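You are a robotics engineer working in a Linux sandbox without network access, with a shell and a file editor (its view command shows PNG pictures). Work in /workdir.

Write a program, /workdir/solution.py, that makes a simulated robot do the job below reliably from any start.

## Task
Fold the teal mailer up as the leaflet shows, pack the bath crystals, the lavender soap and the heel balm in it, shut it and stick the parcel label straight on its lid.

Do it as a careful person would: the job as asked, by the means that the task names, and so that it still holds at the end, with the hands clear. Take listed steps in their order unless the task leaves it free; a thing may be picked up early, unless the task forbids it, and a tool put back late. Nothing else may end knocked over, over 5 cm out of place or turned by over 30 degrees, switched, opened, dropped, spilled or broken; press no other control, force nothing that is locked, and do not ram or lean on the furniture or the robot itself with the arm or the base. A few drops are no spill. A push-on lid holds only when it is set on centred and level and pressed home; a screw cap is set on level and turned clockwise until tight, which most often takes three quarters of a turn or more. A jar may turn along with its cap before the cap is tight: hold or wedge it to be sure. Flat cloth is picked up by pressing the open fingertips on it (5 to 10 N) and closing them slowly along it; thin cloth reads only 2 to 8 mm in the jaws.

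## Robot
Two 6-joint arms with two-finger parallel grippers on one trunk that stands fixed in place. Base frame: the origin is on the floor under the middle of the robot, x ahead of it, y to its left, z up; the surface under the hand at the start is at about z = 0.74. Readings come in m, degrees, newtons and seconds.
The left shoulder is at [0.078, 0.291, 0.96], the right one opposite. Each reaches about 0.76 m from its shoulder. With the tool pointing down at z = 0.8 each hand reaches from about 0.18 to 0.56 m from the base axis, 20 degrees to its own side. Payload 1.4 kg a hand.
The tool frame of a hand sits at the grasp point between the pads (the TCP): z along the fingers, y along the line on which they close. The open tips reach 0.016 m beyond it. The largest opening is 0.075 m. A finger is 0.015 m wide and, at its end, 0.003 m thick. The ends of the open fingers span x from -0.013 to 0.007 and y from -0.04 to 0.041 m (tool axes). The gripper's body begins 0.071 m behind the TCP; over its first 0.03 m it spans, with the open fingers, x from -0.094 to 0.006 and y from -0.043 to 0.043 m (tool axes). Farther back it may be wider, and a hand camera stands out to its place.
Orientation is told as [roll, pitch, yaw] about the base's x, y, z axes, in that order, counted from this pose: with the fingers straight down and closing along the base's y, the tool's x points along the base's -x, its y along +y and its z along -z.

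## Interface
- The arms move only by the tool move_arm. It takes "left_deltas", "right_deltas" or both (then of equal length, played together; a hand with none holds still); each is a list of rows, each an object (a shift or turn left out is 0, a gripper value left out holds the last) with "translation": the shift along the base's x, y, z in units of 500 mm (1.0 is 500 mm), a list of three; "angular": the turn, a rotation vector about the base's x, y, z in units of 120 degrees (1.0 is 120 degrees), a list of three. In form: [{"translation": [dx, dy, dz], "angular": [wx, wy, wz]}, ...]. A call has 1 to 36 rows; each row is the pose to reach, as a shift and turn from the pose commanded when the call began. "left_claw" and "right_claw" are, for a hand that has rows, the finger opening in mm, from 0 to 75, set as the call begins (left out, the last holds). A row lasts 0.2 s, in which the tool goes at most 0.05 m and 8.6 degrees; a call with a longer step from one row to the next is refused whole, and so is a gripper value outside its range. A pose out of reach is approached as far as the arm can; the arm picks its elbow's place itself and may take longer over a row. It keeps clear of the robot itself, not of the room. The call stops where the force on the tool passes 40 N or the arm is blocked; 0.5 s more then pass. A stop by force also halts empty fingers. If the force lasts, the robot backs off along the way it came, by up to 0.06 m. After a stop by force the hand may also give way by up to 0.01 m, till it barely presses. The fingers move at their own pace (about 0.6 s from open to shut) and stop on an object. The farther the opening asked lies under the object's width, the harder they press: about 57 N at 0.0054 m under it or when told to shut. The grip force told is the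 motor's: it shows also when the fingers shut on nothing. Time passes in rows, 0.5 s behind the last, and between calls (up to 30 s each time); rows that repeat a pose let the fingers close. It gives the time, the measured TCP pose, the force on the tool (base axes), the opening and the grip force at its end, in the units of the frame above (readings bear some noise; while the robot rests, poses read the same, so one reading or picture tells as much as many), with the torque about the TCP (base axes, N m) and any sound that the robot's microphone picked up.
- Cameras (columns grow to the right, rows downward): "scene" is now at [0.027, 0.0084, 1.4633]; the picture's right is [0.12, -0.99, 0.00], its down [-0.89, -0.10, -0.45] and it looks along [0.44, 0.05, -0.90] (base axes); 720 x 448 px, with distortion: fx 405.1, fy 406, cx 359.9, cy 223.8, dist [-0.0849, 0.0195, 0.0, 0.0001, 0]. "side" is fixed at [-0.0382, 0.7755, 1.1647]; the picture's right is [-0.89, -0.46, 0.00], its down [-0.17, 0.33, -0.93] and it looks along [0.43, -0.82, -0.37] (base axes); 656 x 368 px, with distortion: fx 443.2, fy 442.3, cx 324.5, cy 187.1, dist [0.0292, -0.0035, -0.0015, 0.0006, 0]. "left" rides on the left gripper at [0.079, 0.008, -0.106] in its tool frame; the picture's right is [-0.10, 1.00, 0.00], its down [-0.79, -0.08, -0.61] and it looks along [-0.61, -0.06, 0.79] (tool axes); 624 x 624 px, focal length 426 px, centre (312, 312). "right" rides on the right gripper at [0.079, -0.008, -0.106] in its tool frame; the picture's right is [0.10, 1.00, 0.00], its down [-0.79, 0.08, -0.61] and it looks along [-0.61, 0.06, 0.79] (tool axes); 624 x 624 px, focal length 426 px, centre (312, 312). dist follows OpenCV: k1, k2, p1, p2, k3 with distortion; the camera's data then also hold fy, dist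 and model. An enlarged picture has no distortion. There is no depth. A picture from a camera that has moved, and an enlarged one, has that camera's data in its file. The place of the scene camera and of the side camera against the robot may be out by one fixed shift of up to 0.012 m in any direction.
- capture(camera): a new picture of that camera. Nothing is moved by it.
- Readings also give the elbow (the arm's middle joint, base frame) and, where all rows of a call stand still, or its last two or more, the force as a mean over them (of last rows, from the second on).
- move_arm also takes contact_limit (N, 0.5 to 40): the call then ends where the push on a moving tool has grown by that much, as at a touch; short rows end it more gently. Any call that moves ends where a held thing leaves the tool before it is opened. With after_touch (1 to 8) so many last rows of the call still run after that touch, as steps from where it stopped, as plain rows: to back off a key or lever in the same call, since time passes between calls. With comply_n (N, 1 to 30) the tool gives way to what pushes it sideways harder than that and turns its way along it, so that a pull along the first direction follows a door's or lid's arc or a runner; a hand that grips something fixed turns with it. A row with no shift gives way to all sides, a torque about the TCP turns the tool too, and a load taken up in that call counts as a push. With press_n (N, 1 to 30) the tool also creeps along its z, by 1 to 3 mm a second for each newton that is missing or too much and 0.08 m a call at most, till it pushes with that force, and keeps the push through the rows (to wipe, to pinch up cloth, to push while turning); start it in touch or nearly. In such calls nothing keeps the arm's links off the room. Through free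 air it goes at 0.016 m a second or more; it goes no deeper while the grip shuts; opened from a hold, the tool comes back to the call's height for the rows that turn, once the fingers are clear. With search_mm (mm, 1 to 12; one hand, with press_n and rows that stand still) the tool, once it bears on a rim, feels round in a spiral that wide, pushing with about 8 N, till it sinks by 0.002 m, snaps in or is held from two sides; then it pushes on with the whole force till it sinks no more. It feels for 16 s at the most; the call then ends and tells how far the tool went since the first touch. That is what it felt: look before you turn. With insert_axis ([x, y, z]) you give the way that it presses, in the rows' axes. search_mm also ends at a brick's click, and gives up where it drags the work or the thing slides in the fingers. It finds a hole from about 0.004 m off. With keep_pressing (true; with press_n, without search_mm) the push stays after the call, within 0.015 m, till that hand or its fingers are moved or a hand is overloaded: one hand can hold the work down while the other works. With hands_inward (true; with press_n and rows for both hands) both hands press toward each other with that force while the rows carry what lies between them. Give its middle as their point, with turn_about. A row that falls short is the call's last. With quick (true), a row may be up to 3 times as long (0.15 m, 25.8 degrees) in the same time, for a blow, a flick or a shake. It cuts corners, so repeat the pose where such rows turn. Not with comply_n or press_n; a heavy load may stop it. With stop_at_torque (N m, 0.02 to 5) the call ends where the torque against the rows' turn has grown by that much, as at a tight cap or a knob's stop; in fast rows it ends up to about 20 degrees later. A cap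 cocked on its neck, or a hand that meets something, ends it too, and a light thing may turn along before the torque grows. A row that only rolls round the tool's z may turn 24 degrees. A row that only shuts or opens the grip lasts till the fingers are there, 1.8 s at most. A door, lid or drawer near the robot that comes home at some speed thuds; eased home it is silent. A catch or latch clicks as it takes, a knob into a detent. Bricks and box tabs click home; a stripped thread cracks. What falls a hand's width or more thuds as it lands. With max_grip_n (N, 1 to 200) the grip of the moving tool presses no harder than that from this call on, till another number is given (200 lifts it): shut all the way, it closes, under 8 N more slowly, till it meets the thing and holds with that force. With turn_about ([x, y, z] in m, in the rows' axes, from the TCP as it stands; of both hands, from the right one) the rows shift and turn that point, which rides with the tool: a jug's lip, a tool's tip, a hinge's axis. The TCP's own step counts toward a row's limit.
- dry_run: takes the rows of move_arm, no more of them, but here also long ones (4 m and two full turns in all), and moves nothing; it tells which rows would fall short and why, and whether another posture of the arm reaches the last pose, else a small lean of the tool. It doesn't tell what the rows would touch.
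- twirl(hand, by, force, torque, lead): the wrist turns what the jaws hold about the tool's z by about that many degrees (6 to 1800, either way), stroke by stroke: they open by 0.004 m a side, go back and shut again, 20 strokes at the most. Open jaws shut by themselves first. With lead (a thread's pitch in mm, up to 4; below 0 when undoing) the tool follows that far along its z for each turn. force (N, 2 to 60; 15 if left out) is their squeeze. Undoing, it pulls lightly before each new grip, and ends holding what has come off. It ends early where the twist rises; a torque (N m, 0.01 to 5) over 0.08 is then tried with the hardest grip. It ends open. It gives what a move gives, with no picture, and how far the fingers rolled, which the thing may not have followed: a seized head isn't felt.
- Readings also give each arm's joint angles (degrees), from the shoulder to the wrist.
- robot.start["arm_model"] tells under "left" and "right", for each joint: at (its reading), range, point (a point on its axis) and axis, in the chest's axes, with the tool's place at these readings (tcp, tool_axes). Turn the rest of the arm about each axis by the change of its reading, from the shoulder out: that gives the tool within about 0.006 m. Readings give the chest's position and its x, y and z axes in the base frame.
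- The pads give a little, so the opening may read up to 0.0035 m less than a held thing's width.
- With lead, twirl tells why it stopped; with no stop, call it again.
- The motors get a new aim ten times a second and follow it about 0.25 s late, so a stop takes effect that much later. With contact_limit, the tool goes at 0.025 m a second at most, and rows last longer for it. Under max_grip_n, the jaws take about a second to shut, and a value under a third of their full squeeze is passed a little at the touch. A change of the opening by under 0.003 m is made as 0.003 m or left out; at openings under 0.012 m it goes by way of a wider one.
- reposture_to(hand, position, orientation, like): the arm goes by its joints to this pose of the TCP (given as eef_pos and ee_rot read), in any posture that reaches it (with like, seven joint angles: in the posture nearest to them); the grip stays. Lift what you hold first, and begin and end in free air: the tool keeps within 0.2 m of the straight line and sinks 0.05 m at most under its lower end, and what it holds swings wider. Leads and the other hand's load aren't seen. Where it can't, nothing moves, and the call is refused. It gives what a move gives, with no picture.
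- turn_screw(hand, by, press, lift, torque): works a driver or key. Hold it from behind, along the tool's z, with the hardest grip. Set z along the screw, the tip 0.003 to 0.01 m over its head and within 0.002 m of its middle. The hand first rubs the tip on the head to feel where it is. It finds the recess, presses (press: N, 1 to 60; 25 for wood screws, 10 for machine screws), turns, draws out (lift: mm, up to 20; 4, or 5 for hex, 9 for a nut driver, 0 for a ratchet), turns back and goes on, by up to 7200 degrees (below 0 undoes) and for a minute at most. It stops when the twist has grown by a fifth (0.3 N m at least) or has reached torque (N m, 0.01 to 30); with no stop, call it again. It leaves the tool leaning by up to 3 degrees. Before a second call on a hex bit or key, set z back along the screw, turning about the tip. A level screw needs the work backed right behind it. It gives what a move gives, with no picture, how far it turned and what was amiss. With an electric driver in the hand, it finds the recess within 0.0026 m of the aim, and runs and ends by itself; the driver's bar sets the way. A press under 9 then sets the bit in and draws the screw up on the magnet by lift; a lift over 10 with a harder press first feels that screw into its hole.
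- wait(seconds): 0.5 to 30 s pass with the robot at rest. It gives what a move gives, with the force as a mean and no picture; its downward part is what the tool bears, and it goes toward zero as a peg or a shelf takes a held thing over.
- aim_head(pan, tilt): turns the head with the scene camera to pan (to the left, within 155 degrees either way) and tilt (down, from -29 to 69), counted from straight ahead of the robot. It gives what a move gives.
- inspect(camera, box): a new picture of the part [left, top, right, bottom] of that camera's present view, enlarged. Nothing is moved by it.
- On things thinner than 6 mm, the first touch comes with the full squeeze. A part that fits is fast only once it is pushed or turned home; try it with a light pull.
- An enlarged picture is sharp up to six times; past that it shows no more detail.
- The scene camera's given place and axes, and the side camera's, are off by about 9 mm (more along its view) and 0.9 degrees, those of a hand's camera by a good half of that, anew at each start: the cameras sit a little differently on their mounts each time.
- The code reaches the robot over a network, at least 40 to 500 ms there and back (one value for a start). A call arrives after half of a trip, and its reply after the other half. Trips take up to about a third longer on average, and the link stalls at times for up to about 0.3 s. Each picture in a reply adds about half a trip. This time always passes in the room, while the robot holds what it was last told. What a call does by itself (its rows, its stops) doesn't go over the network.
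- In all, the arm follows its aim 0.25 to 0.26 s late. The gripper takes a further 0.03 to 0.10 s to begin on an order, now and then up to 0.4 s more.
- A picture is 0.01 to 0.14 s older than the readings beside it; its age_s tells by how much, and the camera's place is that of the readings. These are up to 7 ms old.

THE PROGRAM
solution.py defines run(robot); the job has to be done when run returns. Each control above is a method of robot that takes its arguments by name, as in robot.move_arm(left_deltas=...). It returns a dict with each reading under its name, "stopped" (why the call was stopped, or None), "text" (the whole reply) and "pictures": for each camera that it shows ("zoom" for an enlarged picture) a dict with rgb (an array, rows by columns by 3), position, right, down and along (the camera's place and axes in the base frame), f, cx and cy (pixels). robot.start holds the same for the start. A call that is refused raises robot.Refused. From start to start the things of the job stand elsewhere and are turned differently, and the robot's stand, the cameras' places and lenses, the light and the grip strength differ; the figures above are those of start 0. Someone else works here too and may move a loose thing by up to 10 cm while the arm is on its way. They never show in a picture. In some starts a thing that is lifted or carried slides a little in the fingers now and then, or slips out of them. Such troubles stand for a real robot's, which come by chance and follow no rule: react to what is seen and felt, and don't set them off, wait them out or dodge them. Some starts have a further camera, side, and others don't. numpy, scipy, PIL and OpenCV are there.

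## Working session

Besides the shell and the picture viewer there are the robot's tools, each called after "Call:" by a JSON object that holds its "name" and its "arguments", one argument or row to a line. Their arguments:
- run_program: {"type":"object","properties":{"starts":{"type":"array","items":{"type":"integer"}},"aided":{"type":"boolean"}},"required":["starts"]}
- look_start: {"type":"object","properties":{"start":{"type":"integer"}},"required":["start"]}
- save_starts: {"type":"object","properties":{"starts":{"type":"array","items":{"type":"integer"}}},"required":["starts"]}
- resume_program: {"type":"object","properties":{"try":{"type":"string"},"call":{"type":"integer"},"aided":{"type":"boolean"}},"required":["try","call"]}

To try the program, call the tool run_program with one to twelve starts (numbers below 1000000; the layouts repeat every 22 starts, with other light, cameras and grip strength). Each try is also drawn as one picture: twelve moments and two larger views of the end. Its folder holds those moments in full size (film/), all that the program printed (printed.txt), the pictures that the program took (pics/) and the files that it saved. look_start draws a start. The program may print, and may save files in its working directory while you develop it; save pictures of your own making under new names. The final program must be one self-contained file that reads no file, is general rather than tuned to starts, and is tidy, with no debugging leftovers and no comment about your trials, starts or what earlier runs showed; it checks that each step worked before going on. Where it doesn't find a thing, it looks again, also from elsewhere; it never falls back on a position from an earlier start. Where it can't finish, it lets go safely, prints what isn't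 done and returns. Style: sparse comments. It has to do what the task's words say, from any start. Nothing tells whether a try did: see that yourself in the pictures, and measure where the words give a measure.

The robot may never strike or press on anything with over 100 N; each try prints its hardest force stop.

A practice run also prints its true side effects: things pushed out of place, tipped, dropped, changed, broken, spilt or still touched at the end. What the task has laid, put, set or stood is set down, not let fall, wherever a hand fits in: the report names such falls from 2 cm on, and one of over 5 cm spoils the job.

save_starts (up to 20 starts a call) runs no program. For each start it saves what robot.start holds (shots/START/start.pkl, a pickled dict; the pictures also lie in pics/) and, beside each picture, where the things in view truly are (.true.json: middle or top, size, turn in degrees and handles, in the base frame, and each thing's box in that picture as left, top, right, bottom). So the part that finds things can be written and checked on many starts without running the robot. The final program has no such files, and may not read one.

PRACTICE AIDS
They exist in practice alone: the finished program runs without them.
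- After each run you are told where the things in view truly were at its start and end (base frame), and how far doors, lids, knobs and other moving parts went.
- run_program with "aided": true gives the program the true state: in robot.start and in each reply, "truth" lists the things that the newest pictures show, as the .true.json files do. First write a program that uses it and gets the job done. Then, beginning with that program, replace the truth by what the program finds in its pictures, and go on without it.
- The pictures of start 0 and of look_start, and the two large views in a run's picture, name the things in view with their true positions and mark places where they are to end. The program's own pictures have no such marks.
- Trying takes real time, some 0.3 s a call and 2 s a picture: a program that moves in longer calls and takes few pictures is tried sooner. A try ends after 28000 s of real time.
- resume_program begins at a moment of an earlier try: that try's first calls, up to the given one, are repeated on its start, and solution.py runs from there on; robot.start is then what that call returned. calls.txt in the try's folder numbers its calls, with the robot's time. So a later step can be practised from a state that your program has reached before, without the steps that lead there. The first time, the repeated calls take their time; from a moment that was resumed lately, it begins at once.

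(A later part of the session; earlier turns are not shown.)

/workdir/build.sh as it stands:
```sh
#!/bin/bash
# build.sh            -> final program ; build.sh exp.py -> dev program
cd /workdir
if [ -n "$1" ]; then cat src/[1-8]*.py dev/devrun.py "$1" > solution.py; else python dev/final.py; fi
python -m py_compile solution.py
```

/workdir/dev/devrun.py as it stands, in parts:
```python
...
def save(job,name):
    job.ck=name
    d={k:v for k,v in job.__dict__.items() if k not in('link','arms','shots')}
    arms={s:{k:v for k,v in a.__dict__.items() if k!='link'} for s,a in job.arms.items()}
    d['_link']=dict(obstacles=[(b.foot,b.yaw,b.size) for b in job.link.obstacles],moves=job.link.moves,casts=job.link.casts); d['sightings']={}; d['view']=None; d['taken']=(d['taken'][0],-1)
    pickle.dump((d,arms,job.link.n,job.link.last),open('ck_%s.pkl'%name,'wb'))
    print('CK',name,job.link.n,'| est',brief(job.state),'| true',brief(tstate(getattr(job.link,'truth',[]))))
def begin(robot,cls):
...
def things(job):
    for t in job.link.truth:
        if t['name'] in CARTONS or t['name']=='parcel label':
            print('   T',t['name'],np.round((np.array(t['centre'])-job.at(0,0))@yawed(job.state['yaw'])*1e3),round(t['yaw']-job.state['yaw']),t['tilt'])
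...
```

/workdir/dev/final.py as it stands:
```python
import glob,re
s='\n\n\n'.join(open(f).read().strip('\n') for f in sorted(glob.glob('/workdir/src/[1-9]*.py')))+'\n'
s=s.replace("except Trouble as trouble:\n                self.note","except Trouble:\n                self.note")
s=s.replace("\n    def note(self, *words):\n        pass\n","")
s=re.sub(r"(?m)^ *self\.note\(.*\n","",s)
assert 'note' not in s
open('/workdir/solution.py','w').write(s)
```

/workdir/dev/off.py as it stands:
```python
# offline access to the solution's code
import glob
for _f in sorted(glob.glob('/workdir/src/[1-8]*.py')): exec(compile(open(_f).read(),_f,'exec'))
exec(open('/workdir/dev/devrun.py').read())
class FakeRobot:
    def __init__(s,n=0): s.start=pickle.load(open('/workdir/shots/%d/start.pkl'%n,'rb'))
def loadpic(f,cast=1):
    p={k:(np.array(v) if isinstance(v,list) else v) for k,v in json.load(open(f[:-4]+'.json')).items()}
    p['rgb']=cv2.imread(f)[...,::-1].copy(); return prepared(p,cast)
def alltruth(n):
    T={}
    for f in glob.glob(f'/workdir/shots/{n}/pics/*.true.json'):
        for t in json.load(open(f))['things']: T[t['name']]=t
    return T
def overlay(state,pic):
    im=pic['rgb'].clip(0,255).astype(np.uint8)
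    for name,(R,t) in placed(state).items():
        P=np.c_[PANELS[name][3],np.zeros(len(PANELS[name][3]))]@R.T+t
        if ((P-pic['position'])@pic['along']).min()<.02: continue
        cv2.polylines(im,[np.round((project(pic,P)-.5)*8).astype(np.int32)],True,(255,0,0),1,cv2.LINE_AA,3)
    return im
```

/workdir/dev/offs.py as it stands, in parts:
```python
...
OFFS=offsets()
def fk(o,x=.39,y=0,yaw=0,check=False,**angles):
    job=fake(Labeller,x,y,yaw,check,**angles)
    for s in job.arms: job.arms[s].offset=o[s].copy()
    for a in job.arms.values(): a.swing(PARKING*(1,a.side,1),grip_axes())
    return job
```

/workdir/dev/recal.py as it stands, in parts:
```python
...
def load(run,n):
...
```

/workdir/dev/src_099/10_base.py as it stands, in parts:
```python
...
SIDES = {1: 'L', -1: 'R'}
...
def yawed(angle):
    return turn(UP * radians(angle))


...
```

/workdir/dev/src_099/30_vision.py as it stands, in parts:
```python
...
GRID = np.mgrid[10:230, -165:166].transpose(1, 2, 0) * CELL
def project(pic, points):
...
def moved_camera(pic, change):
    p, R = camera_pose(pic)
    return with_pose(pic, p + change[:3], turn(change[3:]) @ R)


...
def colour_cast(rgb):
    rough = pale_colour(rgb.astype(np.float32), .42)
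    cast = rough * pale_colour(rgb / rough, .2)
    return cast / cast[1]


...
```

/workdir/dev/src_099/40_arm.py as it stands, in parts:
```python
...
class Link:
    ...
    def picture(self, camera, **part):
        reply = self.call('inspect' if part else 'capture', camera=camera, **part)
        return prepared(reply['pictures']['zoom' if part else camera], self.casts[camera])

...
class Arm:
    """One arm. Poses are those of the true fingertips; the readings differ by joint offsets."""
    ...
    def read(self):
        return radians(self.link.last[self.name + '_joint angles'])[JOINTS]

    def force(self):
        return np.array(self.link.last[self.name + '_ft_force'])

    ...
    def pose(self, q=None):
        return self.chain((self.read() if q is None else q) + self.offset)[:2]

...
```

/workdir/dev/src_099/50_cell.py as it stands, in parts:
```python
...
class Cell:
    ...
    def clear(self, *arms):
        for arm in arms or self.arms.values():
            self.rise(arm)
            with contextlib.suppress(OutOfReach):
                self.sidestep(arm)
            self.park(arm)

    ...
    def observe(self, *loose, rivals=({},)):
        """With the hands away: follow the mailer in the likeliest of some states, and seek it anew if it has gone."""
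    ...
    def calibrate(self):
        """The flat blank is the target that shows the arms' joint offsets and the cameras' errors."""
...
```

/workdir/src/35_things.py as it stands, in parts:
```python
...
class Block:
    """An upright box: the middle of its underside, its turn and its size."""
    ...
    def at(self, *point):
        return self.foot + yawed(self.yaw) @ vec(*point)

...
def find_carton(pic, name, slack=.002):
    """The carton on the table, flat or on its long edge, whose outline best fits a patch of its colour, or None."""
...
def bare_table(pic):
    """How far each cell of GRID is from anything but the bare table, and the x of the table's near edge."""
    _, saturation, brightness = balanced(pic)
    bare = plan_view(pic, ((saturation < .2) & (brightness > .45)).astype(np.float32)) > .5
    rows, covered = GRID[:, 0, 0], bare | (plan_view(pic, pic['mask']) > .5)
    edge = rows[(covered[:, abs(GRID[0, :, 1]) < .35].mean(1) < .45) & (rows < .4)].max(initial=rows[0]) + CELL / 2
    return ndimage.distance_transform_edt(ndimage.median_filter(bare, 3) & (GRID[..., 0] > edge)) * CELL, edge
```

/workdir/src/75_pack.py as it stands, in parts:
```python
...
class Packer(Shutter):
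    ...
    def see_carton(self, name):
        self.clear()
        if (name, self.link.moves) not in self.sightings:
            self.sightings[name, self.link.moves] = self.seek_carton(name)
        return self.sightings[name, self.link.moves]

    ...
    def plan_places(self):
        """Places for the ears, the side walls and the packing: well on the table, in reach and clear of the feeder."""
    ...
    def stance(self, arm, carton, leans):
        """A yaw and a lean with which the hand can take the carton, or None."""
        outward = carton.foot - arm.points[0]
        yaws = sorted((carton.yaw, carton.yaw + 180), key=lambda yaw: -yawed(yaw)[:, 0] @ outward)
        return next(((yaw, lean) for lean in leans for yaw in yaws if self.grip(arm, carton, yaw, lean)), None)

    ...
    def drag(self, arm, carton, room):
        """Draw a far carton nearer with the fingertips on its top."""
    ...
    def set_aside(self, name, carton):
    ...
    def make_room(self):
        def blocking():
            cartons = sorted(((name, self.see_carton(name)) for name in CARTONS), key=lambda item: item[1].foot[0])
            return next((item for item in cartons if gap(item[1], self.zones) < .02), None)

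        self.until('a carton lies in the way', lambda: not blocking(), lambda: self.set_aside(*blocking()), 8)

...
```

```bash
cd /workdir; ls runs/105_start218/pics | grep png | tail -42 | tr '\n' ' '; tail -100 runs/105_start218/calls.txt | awk '{printf "%s:%s ",$1,$4}'
```

```text
1177_scene.png 1178_zoom.png 1179_zoom.png 1180_zoom.png 1193_scene.png 1194_zoom.png 127_scene.png 143_scene.png 157_scene.png 164_scene.png 193_scene.png 194_zoom.png 209_scene.png 215_scene.png 237_scene.png 238_zoom.png 244_scene.png 265_scene.png 266_zoom.png 279_scene.png 286_scene.png 312_scene.png 313_zoom.png 325_scene.png 339_scene.png 345_scene.png 371_scene.png 372_zoom.png 387_scene.png 401_scene.png 412_scene.png 423_scene.png 465_scene.png 531_scene.png 598_scene.png 668_scene.png 744_scene.png 765_scene.png 835_scene.png 900_scene.png 989_scene.png 997_scene.png 1046:move_arm 1047:move_arm 1048:move_arm 1049:capture 1050:inspect 1051:inspect 1052:inspect 1053:inspect 1054:move_arm 1055:move_arm 1056:move_arm 1057:move_arm 1058:move_arm 1059:move_arm 1060:move_arm 1061:move_arm 1062:move_arm 1063:move_arm 1064:move_arm 1065:move_arm 1066:capture 1067:inspect 1068:inspect 1069:inspect 1070:move_arm 1071:move_arm 1072:move_arm 1073:move_arm 1074:move_arm 1075:move_arm 1076:move_arm 1077:move_arm 1078:move_arm 1079:move_arm 1080:move_arm 1081:capture 1082:inspect 1083:inspect 1084:inspect 1085:move_arm 1086:move_arm 1087:move_arm 1088:move_arm 1089:move_arm 1090:move_arm 1091:move_arm 1092:move_arm 1093:move_arm 1094:move_arm 1095:move_arm 1096:capture 1097:inspect 1098:inspect 1099:inspect 1100:move_arm 1101:move_arm 1102:move_arm 1103:move_arm 1104:move_arm 1105:move_arm 1106:move_arm 1107:move_arm 1108:move_arm 1109:move_arm 1110:move_arm 1111:move_arm 1112:capture 1113:inspect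 1114:inspect 1115:inspect 1116:move_arm 1117:move_arm 1118:move_arm 1119:move_arm 1120:move_arm 1121:move_arm 1122:move_arm 1123:move_arm 1124:move_arm 1125:move_arm 1126:move_arm 1127:move_arm 1128:capture 1129:inspect 1130:inspect 1131:inspect 1132:move_arm 1133:move_arm 1134:move_arm 1135:move_arm 1136:move_arm 1137:move_arm 1138:move_arm 1139:move_arm 1140:move_arm 1141:move_arm 1142:move_arm 1143:move_arm 1144:capture 1145:inspect 
```

View /workdir/runs/105_start218/film.png

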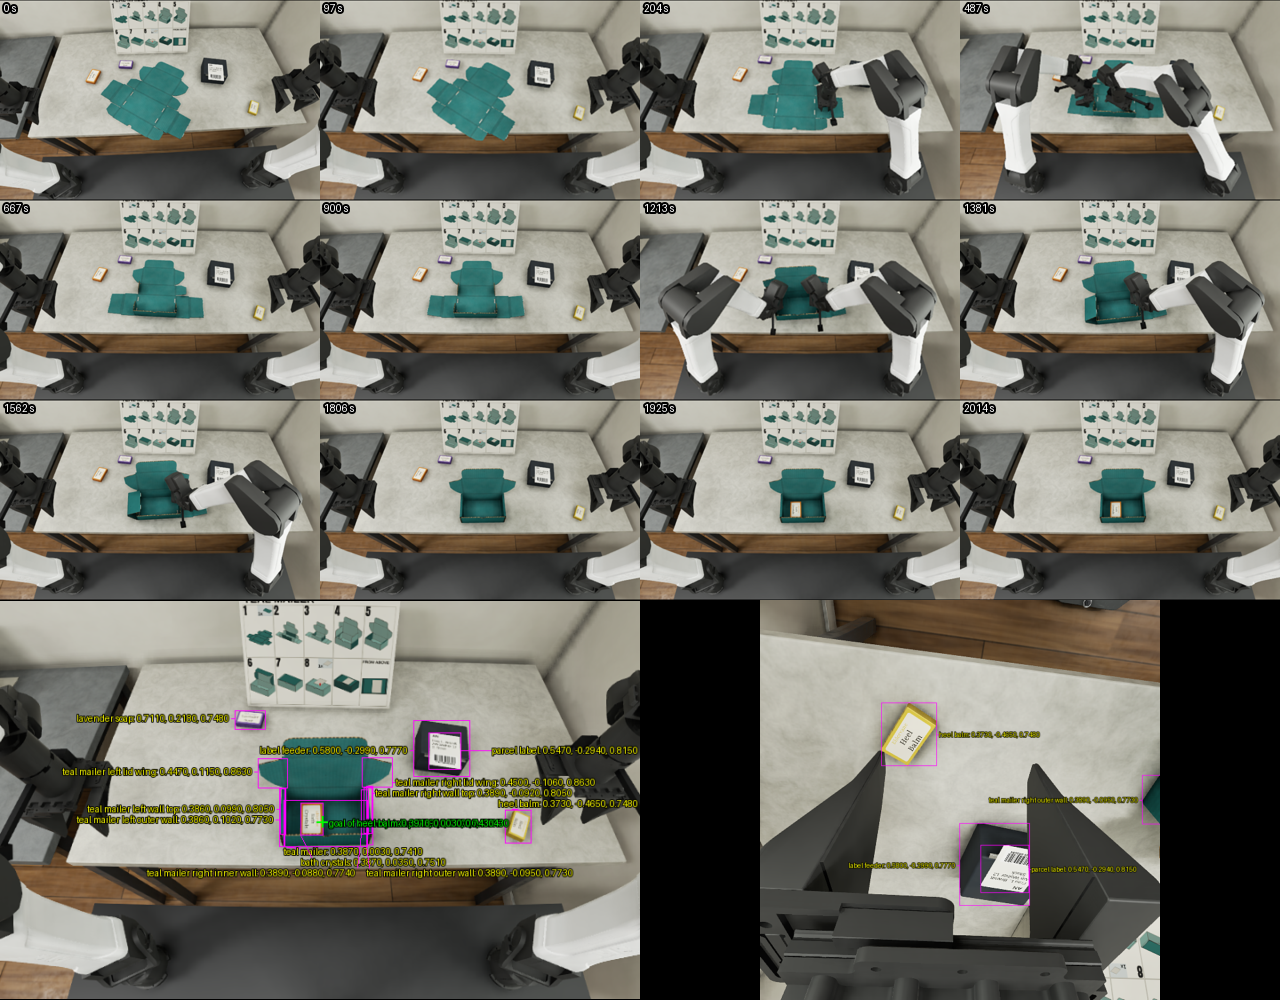

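```bash
cd /workdir; cat > /tmp/t4.py <<'EOF'
exec(open('/workdir/dev/off.py').read())
fs=sorted(glob.glob('/workdir/runs/105_start218/pics/*_scene.png'),key=lambda f:int(f.split('/')[-1].split('_')[0]))
for f in fs[:8]+fs[-11:]:
    p=loadpic(f,colour_cast(cv2.imread(f)[...,::-1])); b=find_carton(p,'lavender soap',.003)
    print(f.split('/')[-1],b and (b.foot.round(3),round(b.yaw),b.size))
EOF
python3 /tmp/t4.py; sed -n 40,110p runs/105_start218/calls.txt | awk '{printf "%s:%s:%s ",$1,$2,$4}'; echo;  sed -n 1128,1145p runs/105_start218/calls.txt | awk '{printf "%s:%s:%s ",$1,$2,$4}'; echo; sed -n '/    def follow(self, courses/,/^class Arm/p' src/40_arm.py; sed -n '/def solve/,/def stretched/p' src/40_arm.py; sed -n '/def settle/,/def line/p' src/40_arm.py
```

```text
000_scene.png (array([0.683, 0.154, 0.74 ]), 82, array([0.075, 0.048, 0.017]))
005_scene.png (array([0.683, 0.154, 0.74 ]), 83, array([0.075, 0.048, 0.017]))
065_scene.png (array([0.683, 0.154, 0.74 ]), 83, array([0.075, 0.048, 0.017]))
084_scene.png (array([0.717, 0.201, 0.74 ]), 83, array([0.075, 0.048, 0.017]))
109_scene.png (array([0.717, 0.201, 0.74 ]), 83, array([0.075, 0.048, 0.017]))
127_scene.png (array([0.717, 0.201, 0.74 ]), 83, array([0.075, 0.048, 0.017]))
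143_scene.png (array([0.716, 0.201, 0.74 ]), 83, array([0.075, 0.048, 0.017]))
157_scene.png (array([0.716, 0.201, 0.74 ]), 83, array([0.075, 0.048, 0.017]))
989_scene.png (array([0.717, 0.201, 0.74 ]), 83, array([0.075, 0.048, 0.017]))
997_scene.png (array([0.717, 0.201, 0.74 ]), 83, array([0.075, 0.048, 0.017]))
1060_scene.png (array([0.717, 0.201, 0.74 ]), 83, array([0.075, 0.048, 0.017]))
1078_scene.png (array([0.717, 0.201, 0.74 ]), 83, array([0.075, 0.048, 0.017]))
1098_scene.png (array([0.716, 0.201, 0.74 ]), 83, array([0.075, 0.048, 0.017]))
1115_scene.png (array([0.717, 0.201, 0.74 ]), 83, array([0.075, 0.048, 0.017]))
1130_scene.png (array([0.717, 0.201, 0.74 ]), 83, array([0.075, 0.048, 0.017]))
1145_scene.png (array([0.717, 0.201, 0.74 ]), 83, array([0.075, 0.048, 0.017]))
1161_scene.png (array([0.717, 0.201, 0.74 ]), 83, array([0.075, 0.048, 0.017]))
1177_scene.png (array([0.717, 0.201, 0.74 ]), 83, array([0.075, 0.048, 0.017]))
1193_scene.png (array([0.717, 0.201, 0.74 ]), 83, array([0.075, 0.048, 0.017]))
40:77.2:move_arm 41:78.3:wait 42:78.4:capture 43:84.6:move_arm 44:85.7:wait 45:85.8:capture 46:90.3:move_arm 47:91.4:wait 48:91.5:capture 49:97.2:move_arm 50:97.9:capture 51:99.0:inspect 52:100.8:inspect 53:101.2:inspect 54:101.7:inspect 55:108.3:move_arm 56:109.7:move_arm 57:110.9:move_arm 58:112.0:move_arm 59:113.0:move_arm 60:114.0:move_arm 61:115.0:move_arm 62:115.9:move_arm 63:117.4:move_arm 64:119.0:move_arm 65:122.9:move_arm 66:123.0:capture 67:123.6:inspect 68:124.0:inspect 69:124.4:inspect 70:128.2:move_arm 71:129.8:move_arm 72:133.3:move_arm 73:134.9:move_arm 74:136.7:move_arm 75:137.9:move_arm 76:139.1:move_arm 77:140.3:move_arm 78:141.7:move_arm 79:142.9:move_arm 80:143.8:move_arm 81:144.6:move_arm 82:146.4:move_arm 83:148.3:move_arm 84:151.1:move_arm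 85:152.9:move_arm 86:156.2:move_arm 87:156.3:capture 88:159.7:move_arm 89:161.3:move_arm 90:164.6:move_arm 91:166.2:move_arm 92:167.8:move_arm 93:168.9:move_arm 94:170.0:move_arm 95:170.8:move_arm 96:171.8:move_arm 97:173.4:move_arm 98:175.2:move_arm 99:178.1:move_arm 100:179.9:move_arm 101:183.2:move_arm 102:183.3:capture 103:186.7:move_arm 104:188.3:move_arm 105:191.6:move_arm 106:193.2:move_arm 107:194.8:move_arm 108:195.9:move_arm 109:196.7:move_arm 110:197.5:move_arm 
1128:1984.5:capture 1129:1985.1:inspect 1130:1985.6:inspect 1131:1986.2:inspect 1132:1995.5:move_arm 1133:1996.9:move_arm 1134:1997.7:move_arm 1135:1999.0:move_arm 1136:2000.8:move_arm 1137:2002.6:move_arm 1138:2004.5:move_arm 1139:2006.3:move_arm 1140:2007.1:move_arm 1141:2008.5:move_arm 1142:2010.2:move_arm 1143:2013.2:move_arm 1144:2013.3:capture 1145:2013.9:inspect 
    def follow(self, courses, most=12, ways=(1, 1, 1)):
        """Work along (point, axes, load, frame[, opening]) stops; the load that was missing turns on with the frame."""
        extra = {arm: np.zeros(3) for arm in courses}
        for stops in zip(*courses.values()):
            paths = {arm: [(p, R, load + frame @ extra[arm])] for arm, (p, R, load, frame, *_) in zip(courses, stops)}
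            stop = self.push(paths, opening=(*stops[0], None)[4])
            if stop:
                raise Trouble(f'the arm was stopped: {stop}')
            for arm, (p, _, _, frame, *_) in zip(courses, stops):
                J = arm.chain(arm.goal)[2][:3]
                missing = np.linalg.solve(J / STIFFNESS @ J.T + 1e-3 * np.eye(3), (p - arm.pose()[0]) * ways)
                extra[arm] += .7 * frame.T @ (missing * ways)
                extra[arm] *= min(1, most / (norm(extra[arm]) + 1e-9))


class Arm:
    def solve(self, p, R):
        """The readings at which the fingertips have this pose."""
        P, A, n = self.points, self.axes, self.axes[1]
        home = P[5] + A[5] * ((P[4] - P[5]) @ A[5])
        wrist = p + R @ self.tool.T @ (home - self.tip) - P[0]
        swing = angle_about(A[0], home - P[0], wrist)
        back = turn(-A[0] * swing)
        hand = back @ R @ self.tool.T
        pitch = angle_about(n, np.cross(n, A[5]), np.cross(n, hand @ A[5]))
        hand = turn(-n * pitch) @ hand
        yaw = angle_about(A[4], A[5], hand @ A[5])
        roll = angle_about(A[5], A[4], turn(-A[4] * yaw) @ hand @ A[4])
        upper, fore, both = (v - n * (v @ n) for v in (
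            P[2] - P[1], P[3] - P[2], back @ wrist + P[0] - turn(n * pitch) @ (home - P[3]) - P[1]))
        bend = (both @ both - upper @ upper - fore @ fore) / (2 * norm(upper) * norm(fore))
        elbow = np.arccos(np.clip(bend, -1, 1)) - angle_about(n, upper, fore)
        shoulder = angle_about(n, upper + turn(n * elbow) @ fore, both)
        q = wrapped(self.home + (swing, shoulder, elbow, pitch - shoulder - elbow, yaw, roll) - self.offset, 2 * np.pi)
        if abs(bend) > .999 or self.spare(q) < 3:
            raise OutOfReach(f'the {self.name} hand cannot reach {np.round(p, 3)}')
        return q

    def spare(self, q):
        return degrees(np.minimum(q - self.range[:, 0], self.range[:, 1] - q).min())

    def reaches(self, *poses, spare=6):
        """Whether at all these poses the joints have room, and the hand keeps off the trunk and the obstacles."""
        for p, R, *_ in poses:
            x, _, z = p + R @ CAMERA
            if x < .195 and z < .88 or any(block.gaps(p + HAND @ R.T).min() < .01 for block in self.link.obstacles):
                return False
            try:
                if self.spare(self.solve(p, R)) < spare:
                    return False
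            except OutOfReach:
                return False
        return True

    def choose(self, path, options):
        """The path of the first option that is within reach all along."""
        for stops in map(path, options):
            if self.reaches(*stops):
                return stops
        raise OutOfReach(f'the {self.name} hand cannot reach {np.round(stops[0][0], 3)}')

    def plan(self, path, step):
        """Joints and loads along straight lines through (point, axes) or (point, axes, force to push with)."""
        (p0, R0), load0, plan = self.pose(self.goal), self.load, []
        for p, R, load in ((*stop, NO_LOAD)[:3] for stop in path):
            w = rotvec(R @ R0.T)
            count = int(max(norm(p - p0) / step, degrees(norm(w)) / min(5.5, step * 600), norm(load - load0) / 1.5)) + 1
            for k in np.arange(1, count + 1) / count:
                plan.append((self.solve(p0 + (p - p0) * k, turn(w * k) @ R0), load0 + (load - load0) * k))
            p0, R0, load0 = p, R, load
        return plan

    def stretched(self, plan, length):
    def settle(self, before, tolerance):
        """In free air: learn from the readings where the command lies, and make good the rest."""
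        goal = self.goal
        for attempt in range(4):
            if norm(self.force()) > 7:
                break
            now = self.read()
            moved = (now - before) * self.drag > radians(.15)
            self.aim = np.where(moved, self.aim + .4 * (now + self.drag * FRICTION_LAG - self.aim), self.aim)
            self.aim = np.clip(self.aim, now - 1.6 * FRICTION_LAG, now + 1.6 * FRICTION_LAG)
            (p, R), (want, axes) = self.pose(), self.pose(goal)
            if attempt == 3 or norm(p - want) + .03 * norm(rotvec(R @ axes.T)) < tolerance:
                break
            before, self.goal = now, now
            self.play([(goal, NO_LOAD)])

    def free(self, plan, opening=None, tolerance=.004):
        before = self.read()
        stop, self.lever = self.play(plan, opening), np.zeros(3)
        if stop:
            raise Trouble(f'the {self.name} arm was stopped: {stop}')
        self.settle(before, tolerance)

    def line(self, *path, step=.025, opening=None, tolerance=.004):
```

```bash
cd /workdir; cat > dev/d4.py <<'EOF'
def run(robot):
    job=begin(robot,Labeller); job.calibrate(); job.stage=0
    job.places=job.plan_places(); job.make_room(); job.stage=1; save(job,'room'); things(job)
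    print([np.round(degrees(a.offset),1) for a in job.arms.values()])
    name='lavender soap'; c=job.see_carton(name); print(c.foot,c.yaw,(c.foot-job.at(0,0))@yawed(job.state['yaw']))
    f=Arm.follow
    def g(arm,stops,*a):
        print('lean',degrees(np.arccos(-stops[0][1][2,2])),stops[0][0],stops[-1][0])
        for s in stops[:2]:
            f(arm,[s],*a)
        job.link.picture('left'); job.link.picture('scene',box=[int(v) for v in np.r_[project(job.view,c.foot)-50,project(job.view,c.foot)+50]])
        f(arm,stops[2:],*a)
    Arm.follow=g
    job.verbose=True; job.set_aside(name,c); job.verbose=False; job.clear(); job.observe(); things(job)
EOF
./build.sh dev/d4.py
```

```text
(no output)
```

Call:
{"name": "run_program", "arguments": {
  "starts": [218],
  "aided": true
}}

```text
start 218: the program crashed; ended at 120 s after 72 calls; force stops 0; side effects: none; picture: runs/106_start218/film.png
truly, at the start (base frame, m): teal mailer middle [0.412, 0.071, 0.741], turned -123.0 degrees; bath crystals middle [0.606, 0.345, 0.748], turned 164.0 degrees; teal mailer inside top [0.415, 0.069, 0.743], turned -123.0 degrees; lavender soap middle [0.678, 0.17, 0.748], turned -97.0 degrees; heel balm middle [0.373, -0.465, 0.748], turned 151.0 degrees; parcel label middle [0.547, -0.294, 0.815], turned -100.0 degrees; teal mailer left front ear middle [0.404, 0.222, 0.741], turned to -0.0 degrees (shut 90.0, open 0.0); label feeder middle [0.58, -0.299, 0.777], turned -100.0 degrees; teal mailer left inner wall middle [0.521, 0.238, 0.741], turned to 0.0 degrees (shut 90.0, open 0.0); teal mailer left wall top middle [0.502, 0.209, 0.741], turned to 0.0 degrees (shut 90.0, open 0.0); teal mailer front wall middle [0.336, 0.121, 0.741], turned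 to 0.0 degrees (shut 90.0, open 0.0); teal mailer left outer wall middle [0.483, 0.18, 0.741], turned to -0.0 degrees (shut 90.0, open 0.0); teal mailer right inner wall middle [0.302, -0.095, 0.741], turned to 0.0 degrees (shut 90.0, open 0.0); teal mailer right wall top middle [0.321, -0.066, 0.741], turned to 0.0 degrees (shut 90.0, open 0.0)
truly, at the end (base frame, m): teal mailer middle [0.412, 0.071, 0.741], turned -123.0 degrees; bath crystals middle [0.606, 0.345, 0.748], turned 164.0 degrees; teal mailer inside top [0.415, 0.069, 0.743], turned -123.0 degrees; lavender soap middle [0.707, 0.219, 0.748], turned -98.0 degrees; heel balm middle [0.373, -0.465, 0.748], turned 151.0 degrees; parcel label middle [0.547, -0.294, 0.815], turned -100.0 degrees; teal mailer left front ear middle [0.404, 0.222, 0.741], turned to -0.0 degrees (shut 90.0, open 0.0); label feeder middle [0.58, -0.299, 0.777], turned -100.0 degrees; teal mailer front wall middle [0.336, 0.121, 0.741], turned to 0.0 degrees (shut 90.0, open 0.0); teal mailer right inner wall middle [0.302, -0.095, 0.741], turned to 0.0 degrees (shut 90.0, open 0.0); teal mailer left inner wall middle [0.521, 0.238, 0.741], turned to 0.0 degrees (shut 90.0, open 0.0); teal mailer left wall top middle [0.502, 0.209, 0.741], turned to 0.0 degrees (shut 90.0, open 0.0); teal mailer left outer wall middle [0.483, 0.18, 0.741], turned to -0.0 degrees (shut 90.0, open 0.0); teal mailer right wall top middle [0.321, -0.066, 0.741], turned to 0.0 degrees (shut 90.0, open 0.0); teal mailer right back ear middle [0.42, -0.079, 0.741], turned to 0.0 degrees (shut 90.0, open 0.0); teal mailer right lid wing middle [0.501, -0.12, 0.741], turned to 0.0 degrees (shut 90.0, open 0.0)
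truly, parts that move: teal mailer left front ear turns from 90 (shut) to 0 (open) degrees: -0 at the start, -0 to -0 on the way, -0 at the end; teal mailer left inner wall turns from 90 (shut) to 0 (open) degrees: 0 at the start, 0 to 0 on the way, 0 at the end; teal mailer left wall top turns from 90 (shut) to 0 (open) degrees: 0 at the start, 0 to 0 on the way, 0 at the end; teal mailer front wall turns from 90 (shut) to 0 (open) degrees: 0 at the start, 0 to 0 on the way, 0 at the end; teal mailer left outer wall turns from 90 (shut) to 0 (open) degrees: -0 at the start, -0 to -0 on the way, -0 at the end; teal mailer right inner wall turns from 90 (shut) to 0 (open) degrees: 0 at the start, 0 to 0 on the way, 0 at the end; teal mailer right wall top turns from 90 (shut) to 0 (open) degrees: 0 at the start, 0 to 0 on the way, 0 at the end; teal mailer right back ear turns from 90 (shut) to 0 (open) degrees: 0 at the start, 0 to 0 on the way, 0 at the end
50 observe (411,66,-34.6)  0.964 1.259 TRUE (412,71,-33.0) lid=-90 
51 places 0.266 [0.41 0.03 0.  ] [0.4  0.03 0.  ] [0.39 0.   0.  ] 
CK room 72 | est (411,66,-34.6)  | true (412,71,-33.0) lid=-90
   T bath crystals [  2. 340.   8.] 199 0
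   T lavender soap [157. 294.   8.] -63 0
   T heel balm [ 270. -459.    8.] 186 0
   T parcel label [ 316. -219.   75.] -65 0
[array([ 1.8, -0.4,  0.6, -1.7,  1.6, -2.3]), array([-1.7, -0. ,  0.7,  1.6, -1.6, -2.7])]
[0.7098 0.2084 0.74  ] 81.20105676107588 [0.165  0.2867 0.    ]
Traceback (most recent call last):
  File "solution.py", line 1929, in run
    job.verbose=True; job.set_aside(name,c); job.verbose=False; job.clear(); job.observe(); things(job)
                      ~~~~~~~~~~~~~^^^^^^^^
  File "solution.py", line 1637, in set_aside
    return self.drag(arm, carton, room)
           ~~~~~~~~~^^^^^^^^^^^^^^^^^^^
  File "solution.py", line 1622, in drag
    raise Trouble('there is no room to draw a carton nearer')
<run_path>.Trouble: there is no room to draw a carton nearer
```

```bash
cd /workdir; cat > dev/d4.py <<'EOF'
RESUME='106_start218/ck_room.pkl'
def run(robot):
    job=begin(robot,Labeller); job.zones=job.zones[:1]
    name='lavender soap'; c=job.see_carton(name); print(c.foot,c.yaw,(c.foot-job.at(0,0))@yawed(job.state['yaw']))
    f=Arm.follow
    def g(arm,stops,*a):
        print('lean',degrees(np.arccos(-stops[0][1][2,2])),stops[0][0],stops[-1][0],'at',arm.pose()[0])
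        for s in stops[:2]:
            f(arm,[s],*a); print(s[0],arm.pose()[0],arm.force())
        job.link.picture('left'); job.link.picture('scene',box=[int(v) for v in np.r_[project(job.view,c.foot)-50,project(job.view,c.foot)+50]])
        for s in stops[2:]:
            f(arm,[s],*a); print(s[0],arm.pose()[0],arm.force())
    Arm.follow=g
    job.drag(job.arms[1],c,np.ones(GRID.shape[:2])); job.clear(); job.observe(); things(job)
EOF
./build.sh dev/d4.py
```

```text
(no output)
```

Call:
{"name": "resume_program", "arguments": {
  "try": "106_start218",
  "call": 72,
  "aided": true
}}

```text
start 218: the program ran to its end; ended at 149 s after 16 calls; force stops 0; side effects: none; picture: runs/107_start218/film.png
truly, at the start (base frame, m): teal mailer middle [0.412, 0.071, 0.741], turned -123.0 degrees; bath crystals middle [0.606, 0.345, 0.748], turned 164.0 degrees; teal mailer inside top [0.415, 0.069, 0.743], turned -123.0 degrees; lavender soap middle [0.678, 0.17, 0.748], turned -97.0 degrees; heel balm middle [0.373, -0.465, 0.748], turned 151.0 degrees; parcel label middle [0.547, -0.294, 0.815], turned -100.0 degrees; teal mailer left front ear middle [0.404, 0.222, 0.741], turned to -0.0 degrees (shut 90.0, open 0.0); label feeder middle [0.58, -0.299, 0.777], turned -100.0 degrees; teal mailer left inner wall middle [0.521, 0.238, 0.741], turned to 0.0 degrees (shut 90.0, open 0.0); teal mailer left wall top middle [0.502, 0.209, 0.741], turned to 0.0 degrees (shut 90.0, open 0.0); teal mailer front wall middle [0.336, 0.121, 0.741], turned to 0.0 degrees (shut 90.0, open 0.0); teal mailer left outer wall middle [0.483, 0.18, 0.741], turned to -0.0 degrees (shut 90.0, open 0.0); teal mailer right inner wall middle [0.302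, -0.095, 0.741], turned to 0.0 degrees (shut 90.0, open 0.0); teal mailer right wall top middle [0.321, -0.066, 0.741], turned to 0.0 degrees (shut 90.0, open 0.0)
truly, at the end (base frame, m): teal mailer middle [0.386, 0.062, 0.741], turned -113.0 degrees; bath crystals middle [0.606, 0.345, 0.748], turned 164.0 degrees; teal mailer inside top [0.389, 0.06, 0.743], turned -113.0 degrees; lavender soap middle [0.547, 0.239, 0.748], turned -95.0 degrees; heel balm middle [0.373, -0.465, 0.748], turned 151.0 degrees; parcel label middle [0.547, -0.294, 0.815], turned -100.0 degrees; teal mailer left front ear middle [0.351, 0.208, 0.741], turned to 0.0 degrees (shut 90.0, open 0.0); teal mailer left inner wall middle [0.464, 0.245, 0.742], turned to -0.0 degrees (shut 90.0, open 0.0); teal mailer left wall top middle [0.45, 0.213, 0.742], turned to -0.0 degrees (shut 90.0, open 0.0); teal mailer right inner wall middle [0.308, -0.122, 0.742], turned to -0.0 degrees (shut 90.0, open 0.0); teal mailer left outer wall middle [0.437, 0.181, 0.742], turned to 0.0 degrees (shut 90.0, open 0.0); label feeder middle [0.58, -0.299, 0.777], turned -100.0 degrees; teal mailer right wall top middle [0.321, -0.09, 0.742], turned to -0.0 degrees (shut 90.0, open 0.0); teal mailer front wall middle [0.303, 0.097, 0.741], turned to 0.0 degrees (shut 90.0, open 0.0); teal mailer right back ear middle [0.421, -0.085, 0.742], turned to 0.0 degrees (shut 90.0, open 0.0); teal mailer right outer wall middle [0.335, -0.058, 0.742], turned to 0.0 degrees (shut 90.0, open 0.0)
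truly, parts that move: teal mailer left front ear turns from 90 (shut) to 0 (open) degrees: -0 at the start, -0 to -0 on the way, 0 at the end; teal mailer left inner wall turns from 90 (shut) to 0 (open) degrees: 0 at the start, 0 to 0 on the way, -0 at the end; teal mailer left wall top turns from 90 (shut) to 0 (open) degrees: 0 at the start, 0 to 0 on the way, -0 at the end; teal mailer front wall turns from 90 (shut) to 0 (open) degrees: 0 at the start, 0 to 0 on the way, 0 at the end; teal mailer left outer wall turns from 90 (shut) to 0 (open) degrees: -0 at the start, -0 to -0 on the way, 0 at the end; teal mailer right inner wall turns from 90 (shut) to 0 (open) degrees: 0 at the start, 0 to 0 on the way, -0 at the end; teal mailer right wall top turns from 90 (shut) to 0 (open) degrees: 0 at the start, 0 to 0 on the way, -0 at the end; teal mailer right back ear turns from 90 (shut) to 0 (open) degrees: 0 at the start, 0 to 0 on the way, 0 at the end
[0.7099 0.2085 0.74  ] 81.27375878635286 [0.1651 0.2869 0.    ]
lean 39.99999999999755 [0.7153 0.2078 0.7615] [0.537  0.2328 0.7615] at [0.7161 0.2072 0.7832]
[0.7153 0.2078 0.7615] [0.7189 0.2074 0.7627] [-0.2 -0.2  7.5]
[0.6707 0.214  0.7615] [0.6839 0.2123 0.763 ] [ 4.4 -0.7  3.8]
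[0.6261 0.2203 0.7615] [0.6386 0.2191 0.7629] [ 2.8 -0.4  4.6]
[0.5816 0.2266 0.7615] [0.593  0.2261 0.7615] [ 2.6 -0.6  2.7]
[0.537  0.2328 0.7615] [0.546  0.2327 0.7614] [ 2.3 -0.3  1.6]
[0.537  0.2328 0.7615] [0.5453 0.2328 0.7609] [ 2.3 -0.3  1.5]
   T bath crystals [ 83. 354.   8.] 188 0
   T lavender soap [ 73. 233.   8.] -71 0
   T heel balm [ 203. -481.    8.] 175 0
   T parcel label [ 292. -253.   75.] -76 0
```

```bash
cd /workdir; ls runs/107_start218/pics | tail -12
```

```text
091_zoom.json
091_zoom.png
092_scene.json
092_scene.png
093_zoom.json
093_zoom.png
099_left.json
099_left.png
100_zoom.json
100_zoom.png
110_scene.json
110_scene.png
```

```bash
cd /workdir; cat dev/offs.py; cat > /tmp/t5.py <<'EOF'
exec(open('/workdir/dev/offs.py').read())
d,arms,n,last=pickle.load(open('/workdir/runs/106_start218/ck_room.pkl','rb'))
job=fk(OFFS[list(OFFS)[0]],.391,0,0)
for s in SIDES: job.arms[s].offset=arms[s]['offset']
job.link.obstacles=[Block(*b) for b in d['_link']['obstacles']]
job.zones=d['zones'][:1]
f='/workdir/runs/105_start218/pics/1177_scene.png'
p=moved_camera(loadpic(f,colour_cast(cv2.imread(f)[...,::-1])),d['head_error'])
c=find_carton(p,'lavender soap',.003); print(c.foot,c.yaw)
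room=bare_table(p)[0]
cv2.imwrite('/tmp/room.png',cv2.resize((room[::-1,::-1]*2500+(room[::-1,::-1]>0)*60).clip(0,255).astype(np.uint8),None,fx=2,fy=2))
arm=job.arms[1]
print(job.stance(arm,c,(30,15,0,42)))
def g(stops,*a): print('lean',degrees(np.arccos(-stops[0][1][2,2])),stops[0][0],stops[-1][0])
arm.follow=g
job.drag(arm,c,room)
EOF
python3 /tmp/t5.py
```

```text
exec(open('/workdir/dev/kin.py').read())
Cell.note=lambda *a:None
Cell.nip=lambda s,arm,t,g:setattr(arm,'W',t)
def offsets():
    O={}
    for f in sorted(glob.glob('/workdir/runs/09[1-9]_start*/ck_cal.pkl')+glob.glob('/workdir/runs/1*_start*/ck_cal.pkl')):
        d,arms,n,last=pickle.load(open(f,'rb')); O[int(f.split('start')[1].split('/')[0].split('_')[0])]={s:arms[s]['offset'] for s in arms}
    return O
OFFS=offsets()
def fk(o,x=.39,y=0,yaw=0,check=False,**angles):
    job=fake(Labeller,x,y,yaw,check,**angles)
    for s in job.arms: job.arms[s].offset=o[s].copy()
    for a in job.arms.values(): a.swing(PARKING*(1,a.side,1),grip_axes())
    return job
[0.7127 0.2063 0.74  ] 82.11584431231066
None
lean 39.99999999999755 [0.718  0.2055 0.7615] [0.5398 0.2311 0.7615]
```

View /workdir/runs/105_start218/pics/1180_zoom.png

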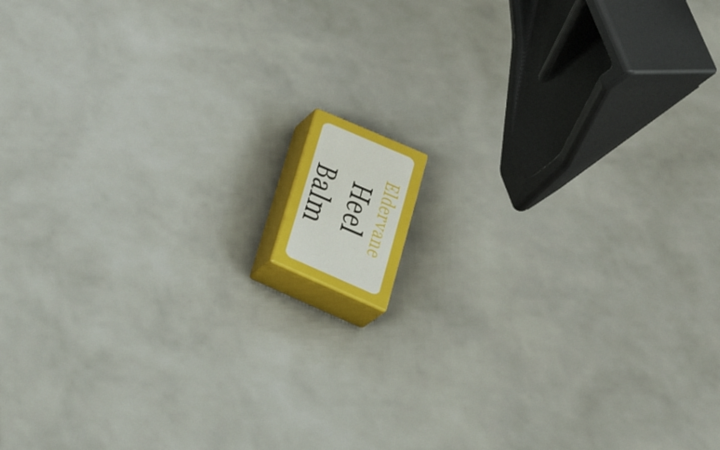

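```bash
cd /workdir; cat > /tmp/t6.py <<'EOF'
exec(open('/workdir/dev/off.py').read())
cast=colour_cast(cv2.imread('/workdir/runs/105_start218/pics/000_scene.png')[...,::-1])
for f in sorted(glob.glob('/workdir/runs/105_start218/pics/11[4-9]*_zoom.png')):
    b=find_carton(loadpic(f,cast),'lavender soap')
    if b: print(f[-14:],b.foot.round(3),b.size)
EOF
python3 /tmp/t6.py
```

```text
/1147_zoom.png [0.717 0.201 0.74 ] [0.075 0.048 0.017]
/1163_zoom.png [0.717 0.201 0.74 ] [0.075 0.048 0.017]
/1179_zoom.png [0.717 0.201 0.74 ] [0.075 0.048 0.017]
```

```bash
cd /workdir; cat > /tmp/t6.py <<'EOF'
exec(open('/workdir/dev/off.py').read())
d,arms,n,last=pickle.load(open('/workdir/runs/106_start218/ck_room.pkl','rb'))
cast=d['_link']['casts']['scene']
ls=optimize.least_squares
def spy(f,x,**k):
    r=ls(f,x,**k); print('   ',k.get('args'),r.x.round(3),round(np.sqrt(np.mean(r.fun**2))*1e3,2)); return r
optimize.least_squares=spy
for f in ['1179_zoom','1163_zoom']:
    b=find_carton(moved_camera(loadpic('/workdir/runs/105_start218/pics/%s.png'%f,cast),d['head_error']),'lavender soap')
    if b: print(f[-14:],b.foot.round(3),b.size)
EOF
python3 /tmp/t6.py; ls runs/105_start218 runs/105_start218/film; sed -n '/^class Link/,/def follow/p' src/40_arm.py;  sed -n '/def stretched/,/def stay/p' src/40_arm.py
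```

```text
    [array([0.075, 0.048, 0.017])] [ 0.713  0.206 81.246 -0.001] 0.23
    [array([0.075, 0.048, 0.017])] [  0.713   0.206 165.252   0.001] 7.25
    [array([0.075, 0.017, 0.048])] [ 0.697  0.202 91.063 -0.002] 3.67
    [array([0.075, 0.017, 0.048])] [ 0.697  0.202 91.063 -0.002] 3.67
1179_zoom [0.713 0.206 0.74 ] [0.075 0.048 0.017]
    [array([0.075, 0.048, 0.017])] [ 0.713  0.206 81.275 -0.001] 0.23
    [array([0.075, 0.048, 0.017])] [  0.713   0.206 165.257   0.001] 7.26
    [array([0.075, 0.017, 0.048])] [ 0.697  0.202 91.059 -0.001] 3.65
    [array([0.075, 0.017, 0.048])] [ 0.697  0.202 91.059 -0.001] 3.65
1163_zoom [0.713 0.206 0.74 ] [0.075 0.048 0.017]
runs/105_start218:
calls.txt
film
film.png
pics
printed.txt
solution.py

runs/105_start218/film:
00_0s.png
01_97s.png
02_204s.png
03_487s.png
04_667s.png
05_900s.png
06_1213s.png
07_1381s.png
08_1562s.png
09_1806s.png
10_1925s.png
11_2014s.png
class Link:
    """The robot and its newest readings."""

    def __init__(self, robot):
        self.robot, self.last, self.arms, self.obstacles = robot, robot.start, [], []
        self.clicks = self.moves = 0
        self.casts = {camera: colour_cast(pic['rgb']) for camera, pic in robot.start['pictures'].items()}

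    def call(self, name, **args):
        reply = getattr(self.robot, name)(**args)
        self.moves += name == 'move_arm'
        if 'left_joint angles' in reply:
            self.last = reply
            self.clicks += ''.join(re.findall('heard:.*', reply['text'])).count('click')
        return reply

    def picture(self, camera, **part):
        reply = self.call('inspect' if part else 'capture', camera=camera, **part)
        return prepared(reply['pictures']['zoom' if part else camera], self.casts[camera])

    def play(self, plans, **options):
        """Run plans of (joints, load) together; tells why they were stopped, if they were."""
        arms, slips, length = list(plans), 0, max(map(len, plans.values()))
        todo = [np.array(aims) for aims in zip(*(arm.aims(arm.stretched(plan, length)) for arm, plan in plans.items()))]
        while todo:
            steps, before = [], np.array([arm.aim for arm in arms])
            for aims in todo:
                count = int(max(arm.stride(a, b) for arm, a, b in zip(arms, before, aims))) + 1
                steps += [before + (aims - before) * k / count for k in range(1, count + 1)]
                before = aims
            rows = {arm.name + '_deltas': arm.rows([aims[k] for aims in steps[:36]]) for k, arm in enumerate(arms)}
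            reply = self.call('move_arm', **rows, **options)
            stop, todo = reply['stopped'], steps[36:]
            for other in self.arms:
                if stop and other not in arms and other.load.any() and other.force() @ other.load > -.5 * other.load @ other.load:
                    other.aim = other.read()
                    other.stay()
            if stop and 'left the tool' in stop and slips < 3:
                todo, slips = steps[min(int(re.search(r'row (\d+)|$', stop)[1] or 36), len(steps)) - 1:], slips + 1
                for arm in arms:
                    arm.aim = arm.read()
            elif stop or 'out of reach' in reply['text']:
                for arm in arms:
                    arm.resync()
                return stop or 'out of reach'
        return None

    def push(self, paths, step=.008, opening=None, **options):
        """A move that is meant to meet something."""
        if opening is not None:
            options.update({arm.name + '_claw': float(np.clip(opening * 1000, 0, 75)) for arm in paths})
        return self.play({arm: arm.plan(path, step) for arm, path in paths.items()}, **options)

    def follow(self, courses, most=12, ways=(1, 1, 1)):
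    def stretched(self, plan, length):
        table = np.array([np.r_[q, load] for q, load in [(self.goal, self.load), *plan]])
        at = np.linspace(0, len(plan), length + 1)[1:]
        table = np.array([np.interp(at, range(len(table)), column) for column in table.T]).T
        return [(row[:6], row[6:]) for row in table]

    def aims(self, plan):
        """Commands that lead the soft joints by their friction and by what they yield under the load."""
        aims = []
        for q, load in plan:
            self.drag = np.clip(self.drag + (q - self.goal) / radians(.1), -1, 1)
            self.goal, self.load = q, load
            _, R, J = self.chain(q)
            aim = q + self.drag * FRICTION_LAG + np.r_[load, np.cross(R @ self.lever, load)] @ J / STIFFNESS
            aims.append(np.clip(aim, self.range[:, 0] + .01, self.range[:, 1] - .01))
        return aims

    def stride(self, a, b):
        """The way between two commands, in longest rows."""
        (p0, R0, _), (p1, R1, _) = self.chain(a), self.chain(b)
        return max(norm(p1 - p0) / .044, degrees(norm(rotvec(R1 @ R0.T))) / 8)

    def rows(self, aims):
        p0, R0, _ = self.chain(self.aim)
        rows = []
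        for self.aim in aims:
            p, R, _ = self.chain(self.aim)
            shift = p - p0 - (R[:, 2] - R0[:, 2]) * TIP
            rows.append({'translation': list(shift / .5), 'angular': list(degrees(rotvec(R @ R0.T)) / 120)})
        return rows

    def play(self, plan, opening=None, **options):
        if opening is not None:
            options[self.name + '_claw'] = float(np.clip(opening * 1000, 0, 75))
        return self.link.play({self: plan}, **options)

    def stay(self, rows=1, **options):
```

```bash
cd /workdir/runs/105_start218; awk '$4!="move_arm" && $1>380 && $1<1000{printf "%s:%s:%s ",$1,$2,$4}' calls.txt; python3 - <<'EOF'
import cv2,numpy as np
fs=['423','465','531','598','668','744','765','835','900']
ims=[cv2.resize(cv2.imread(f'pics/{f}_scene.png')[110:300,230:490],None,fx=1.7,fy=1.7) for f in fs]
for f,i in zip(fs,ims): cv2.putText(i,f,(5,20),0,.7,(0,0,255),2)
cv2.imwrite('/tmp/m.png',np.vstack([np.hstack(ims[k:k+3]) for k in (0,3,6)]))
EOF
```

```text
382:899.5:capture 423:962.4:capture 488:1055.1:capture 554:1148.0:capture 623:1243.4:capture 698:1345.4:capture 719:1380.9:capture 788:1473.0:capture 852:1561.7:capture 940:1685.2:capture 948:1696.6:capture 
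```

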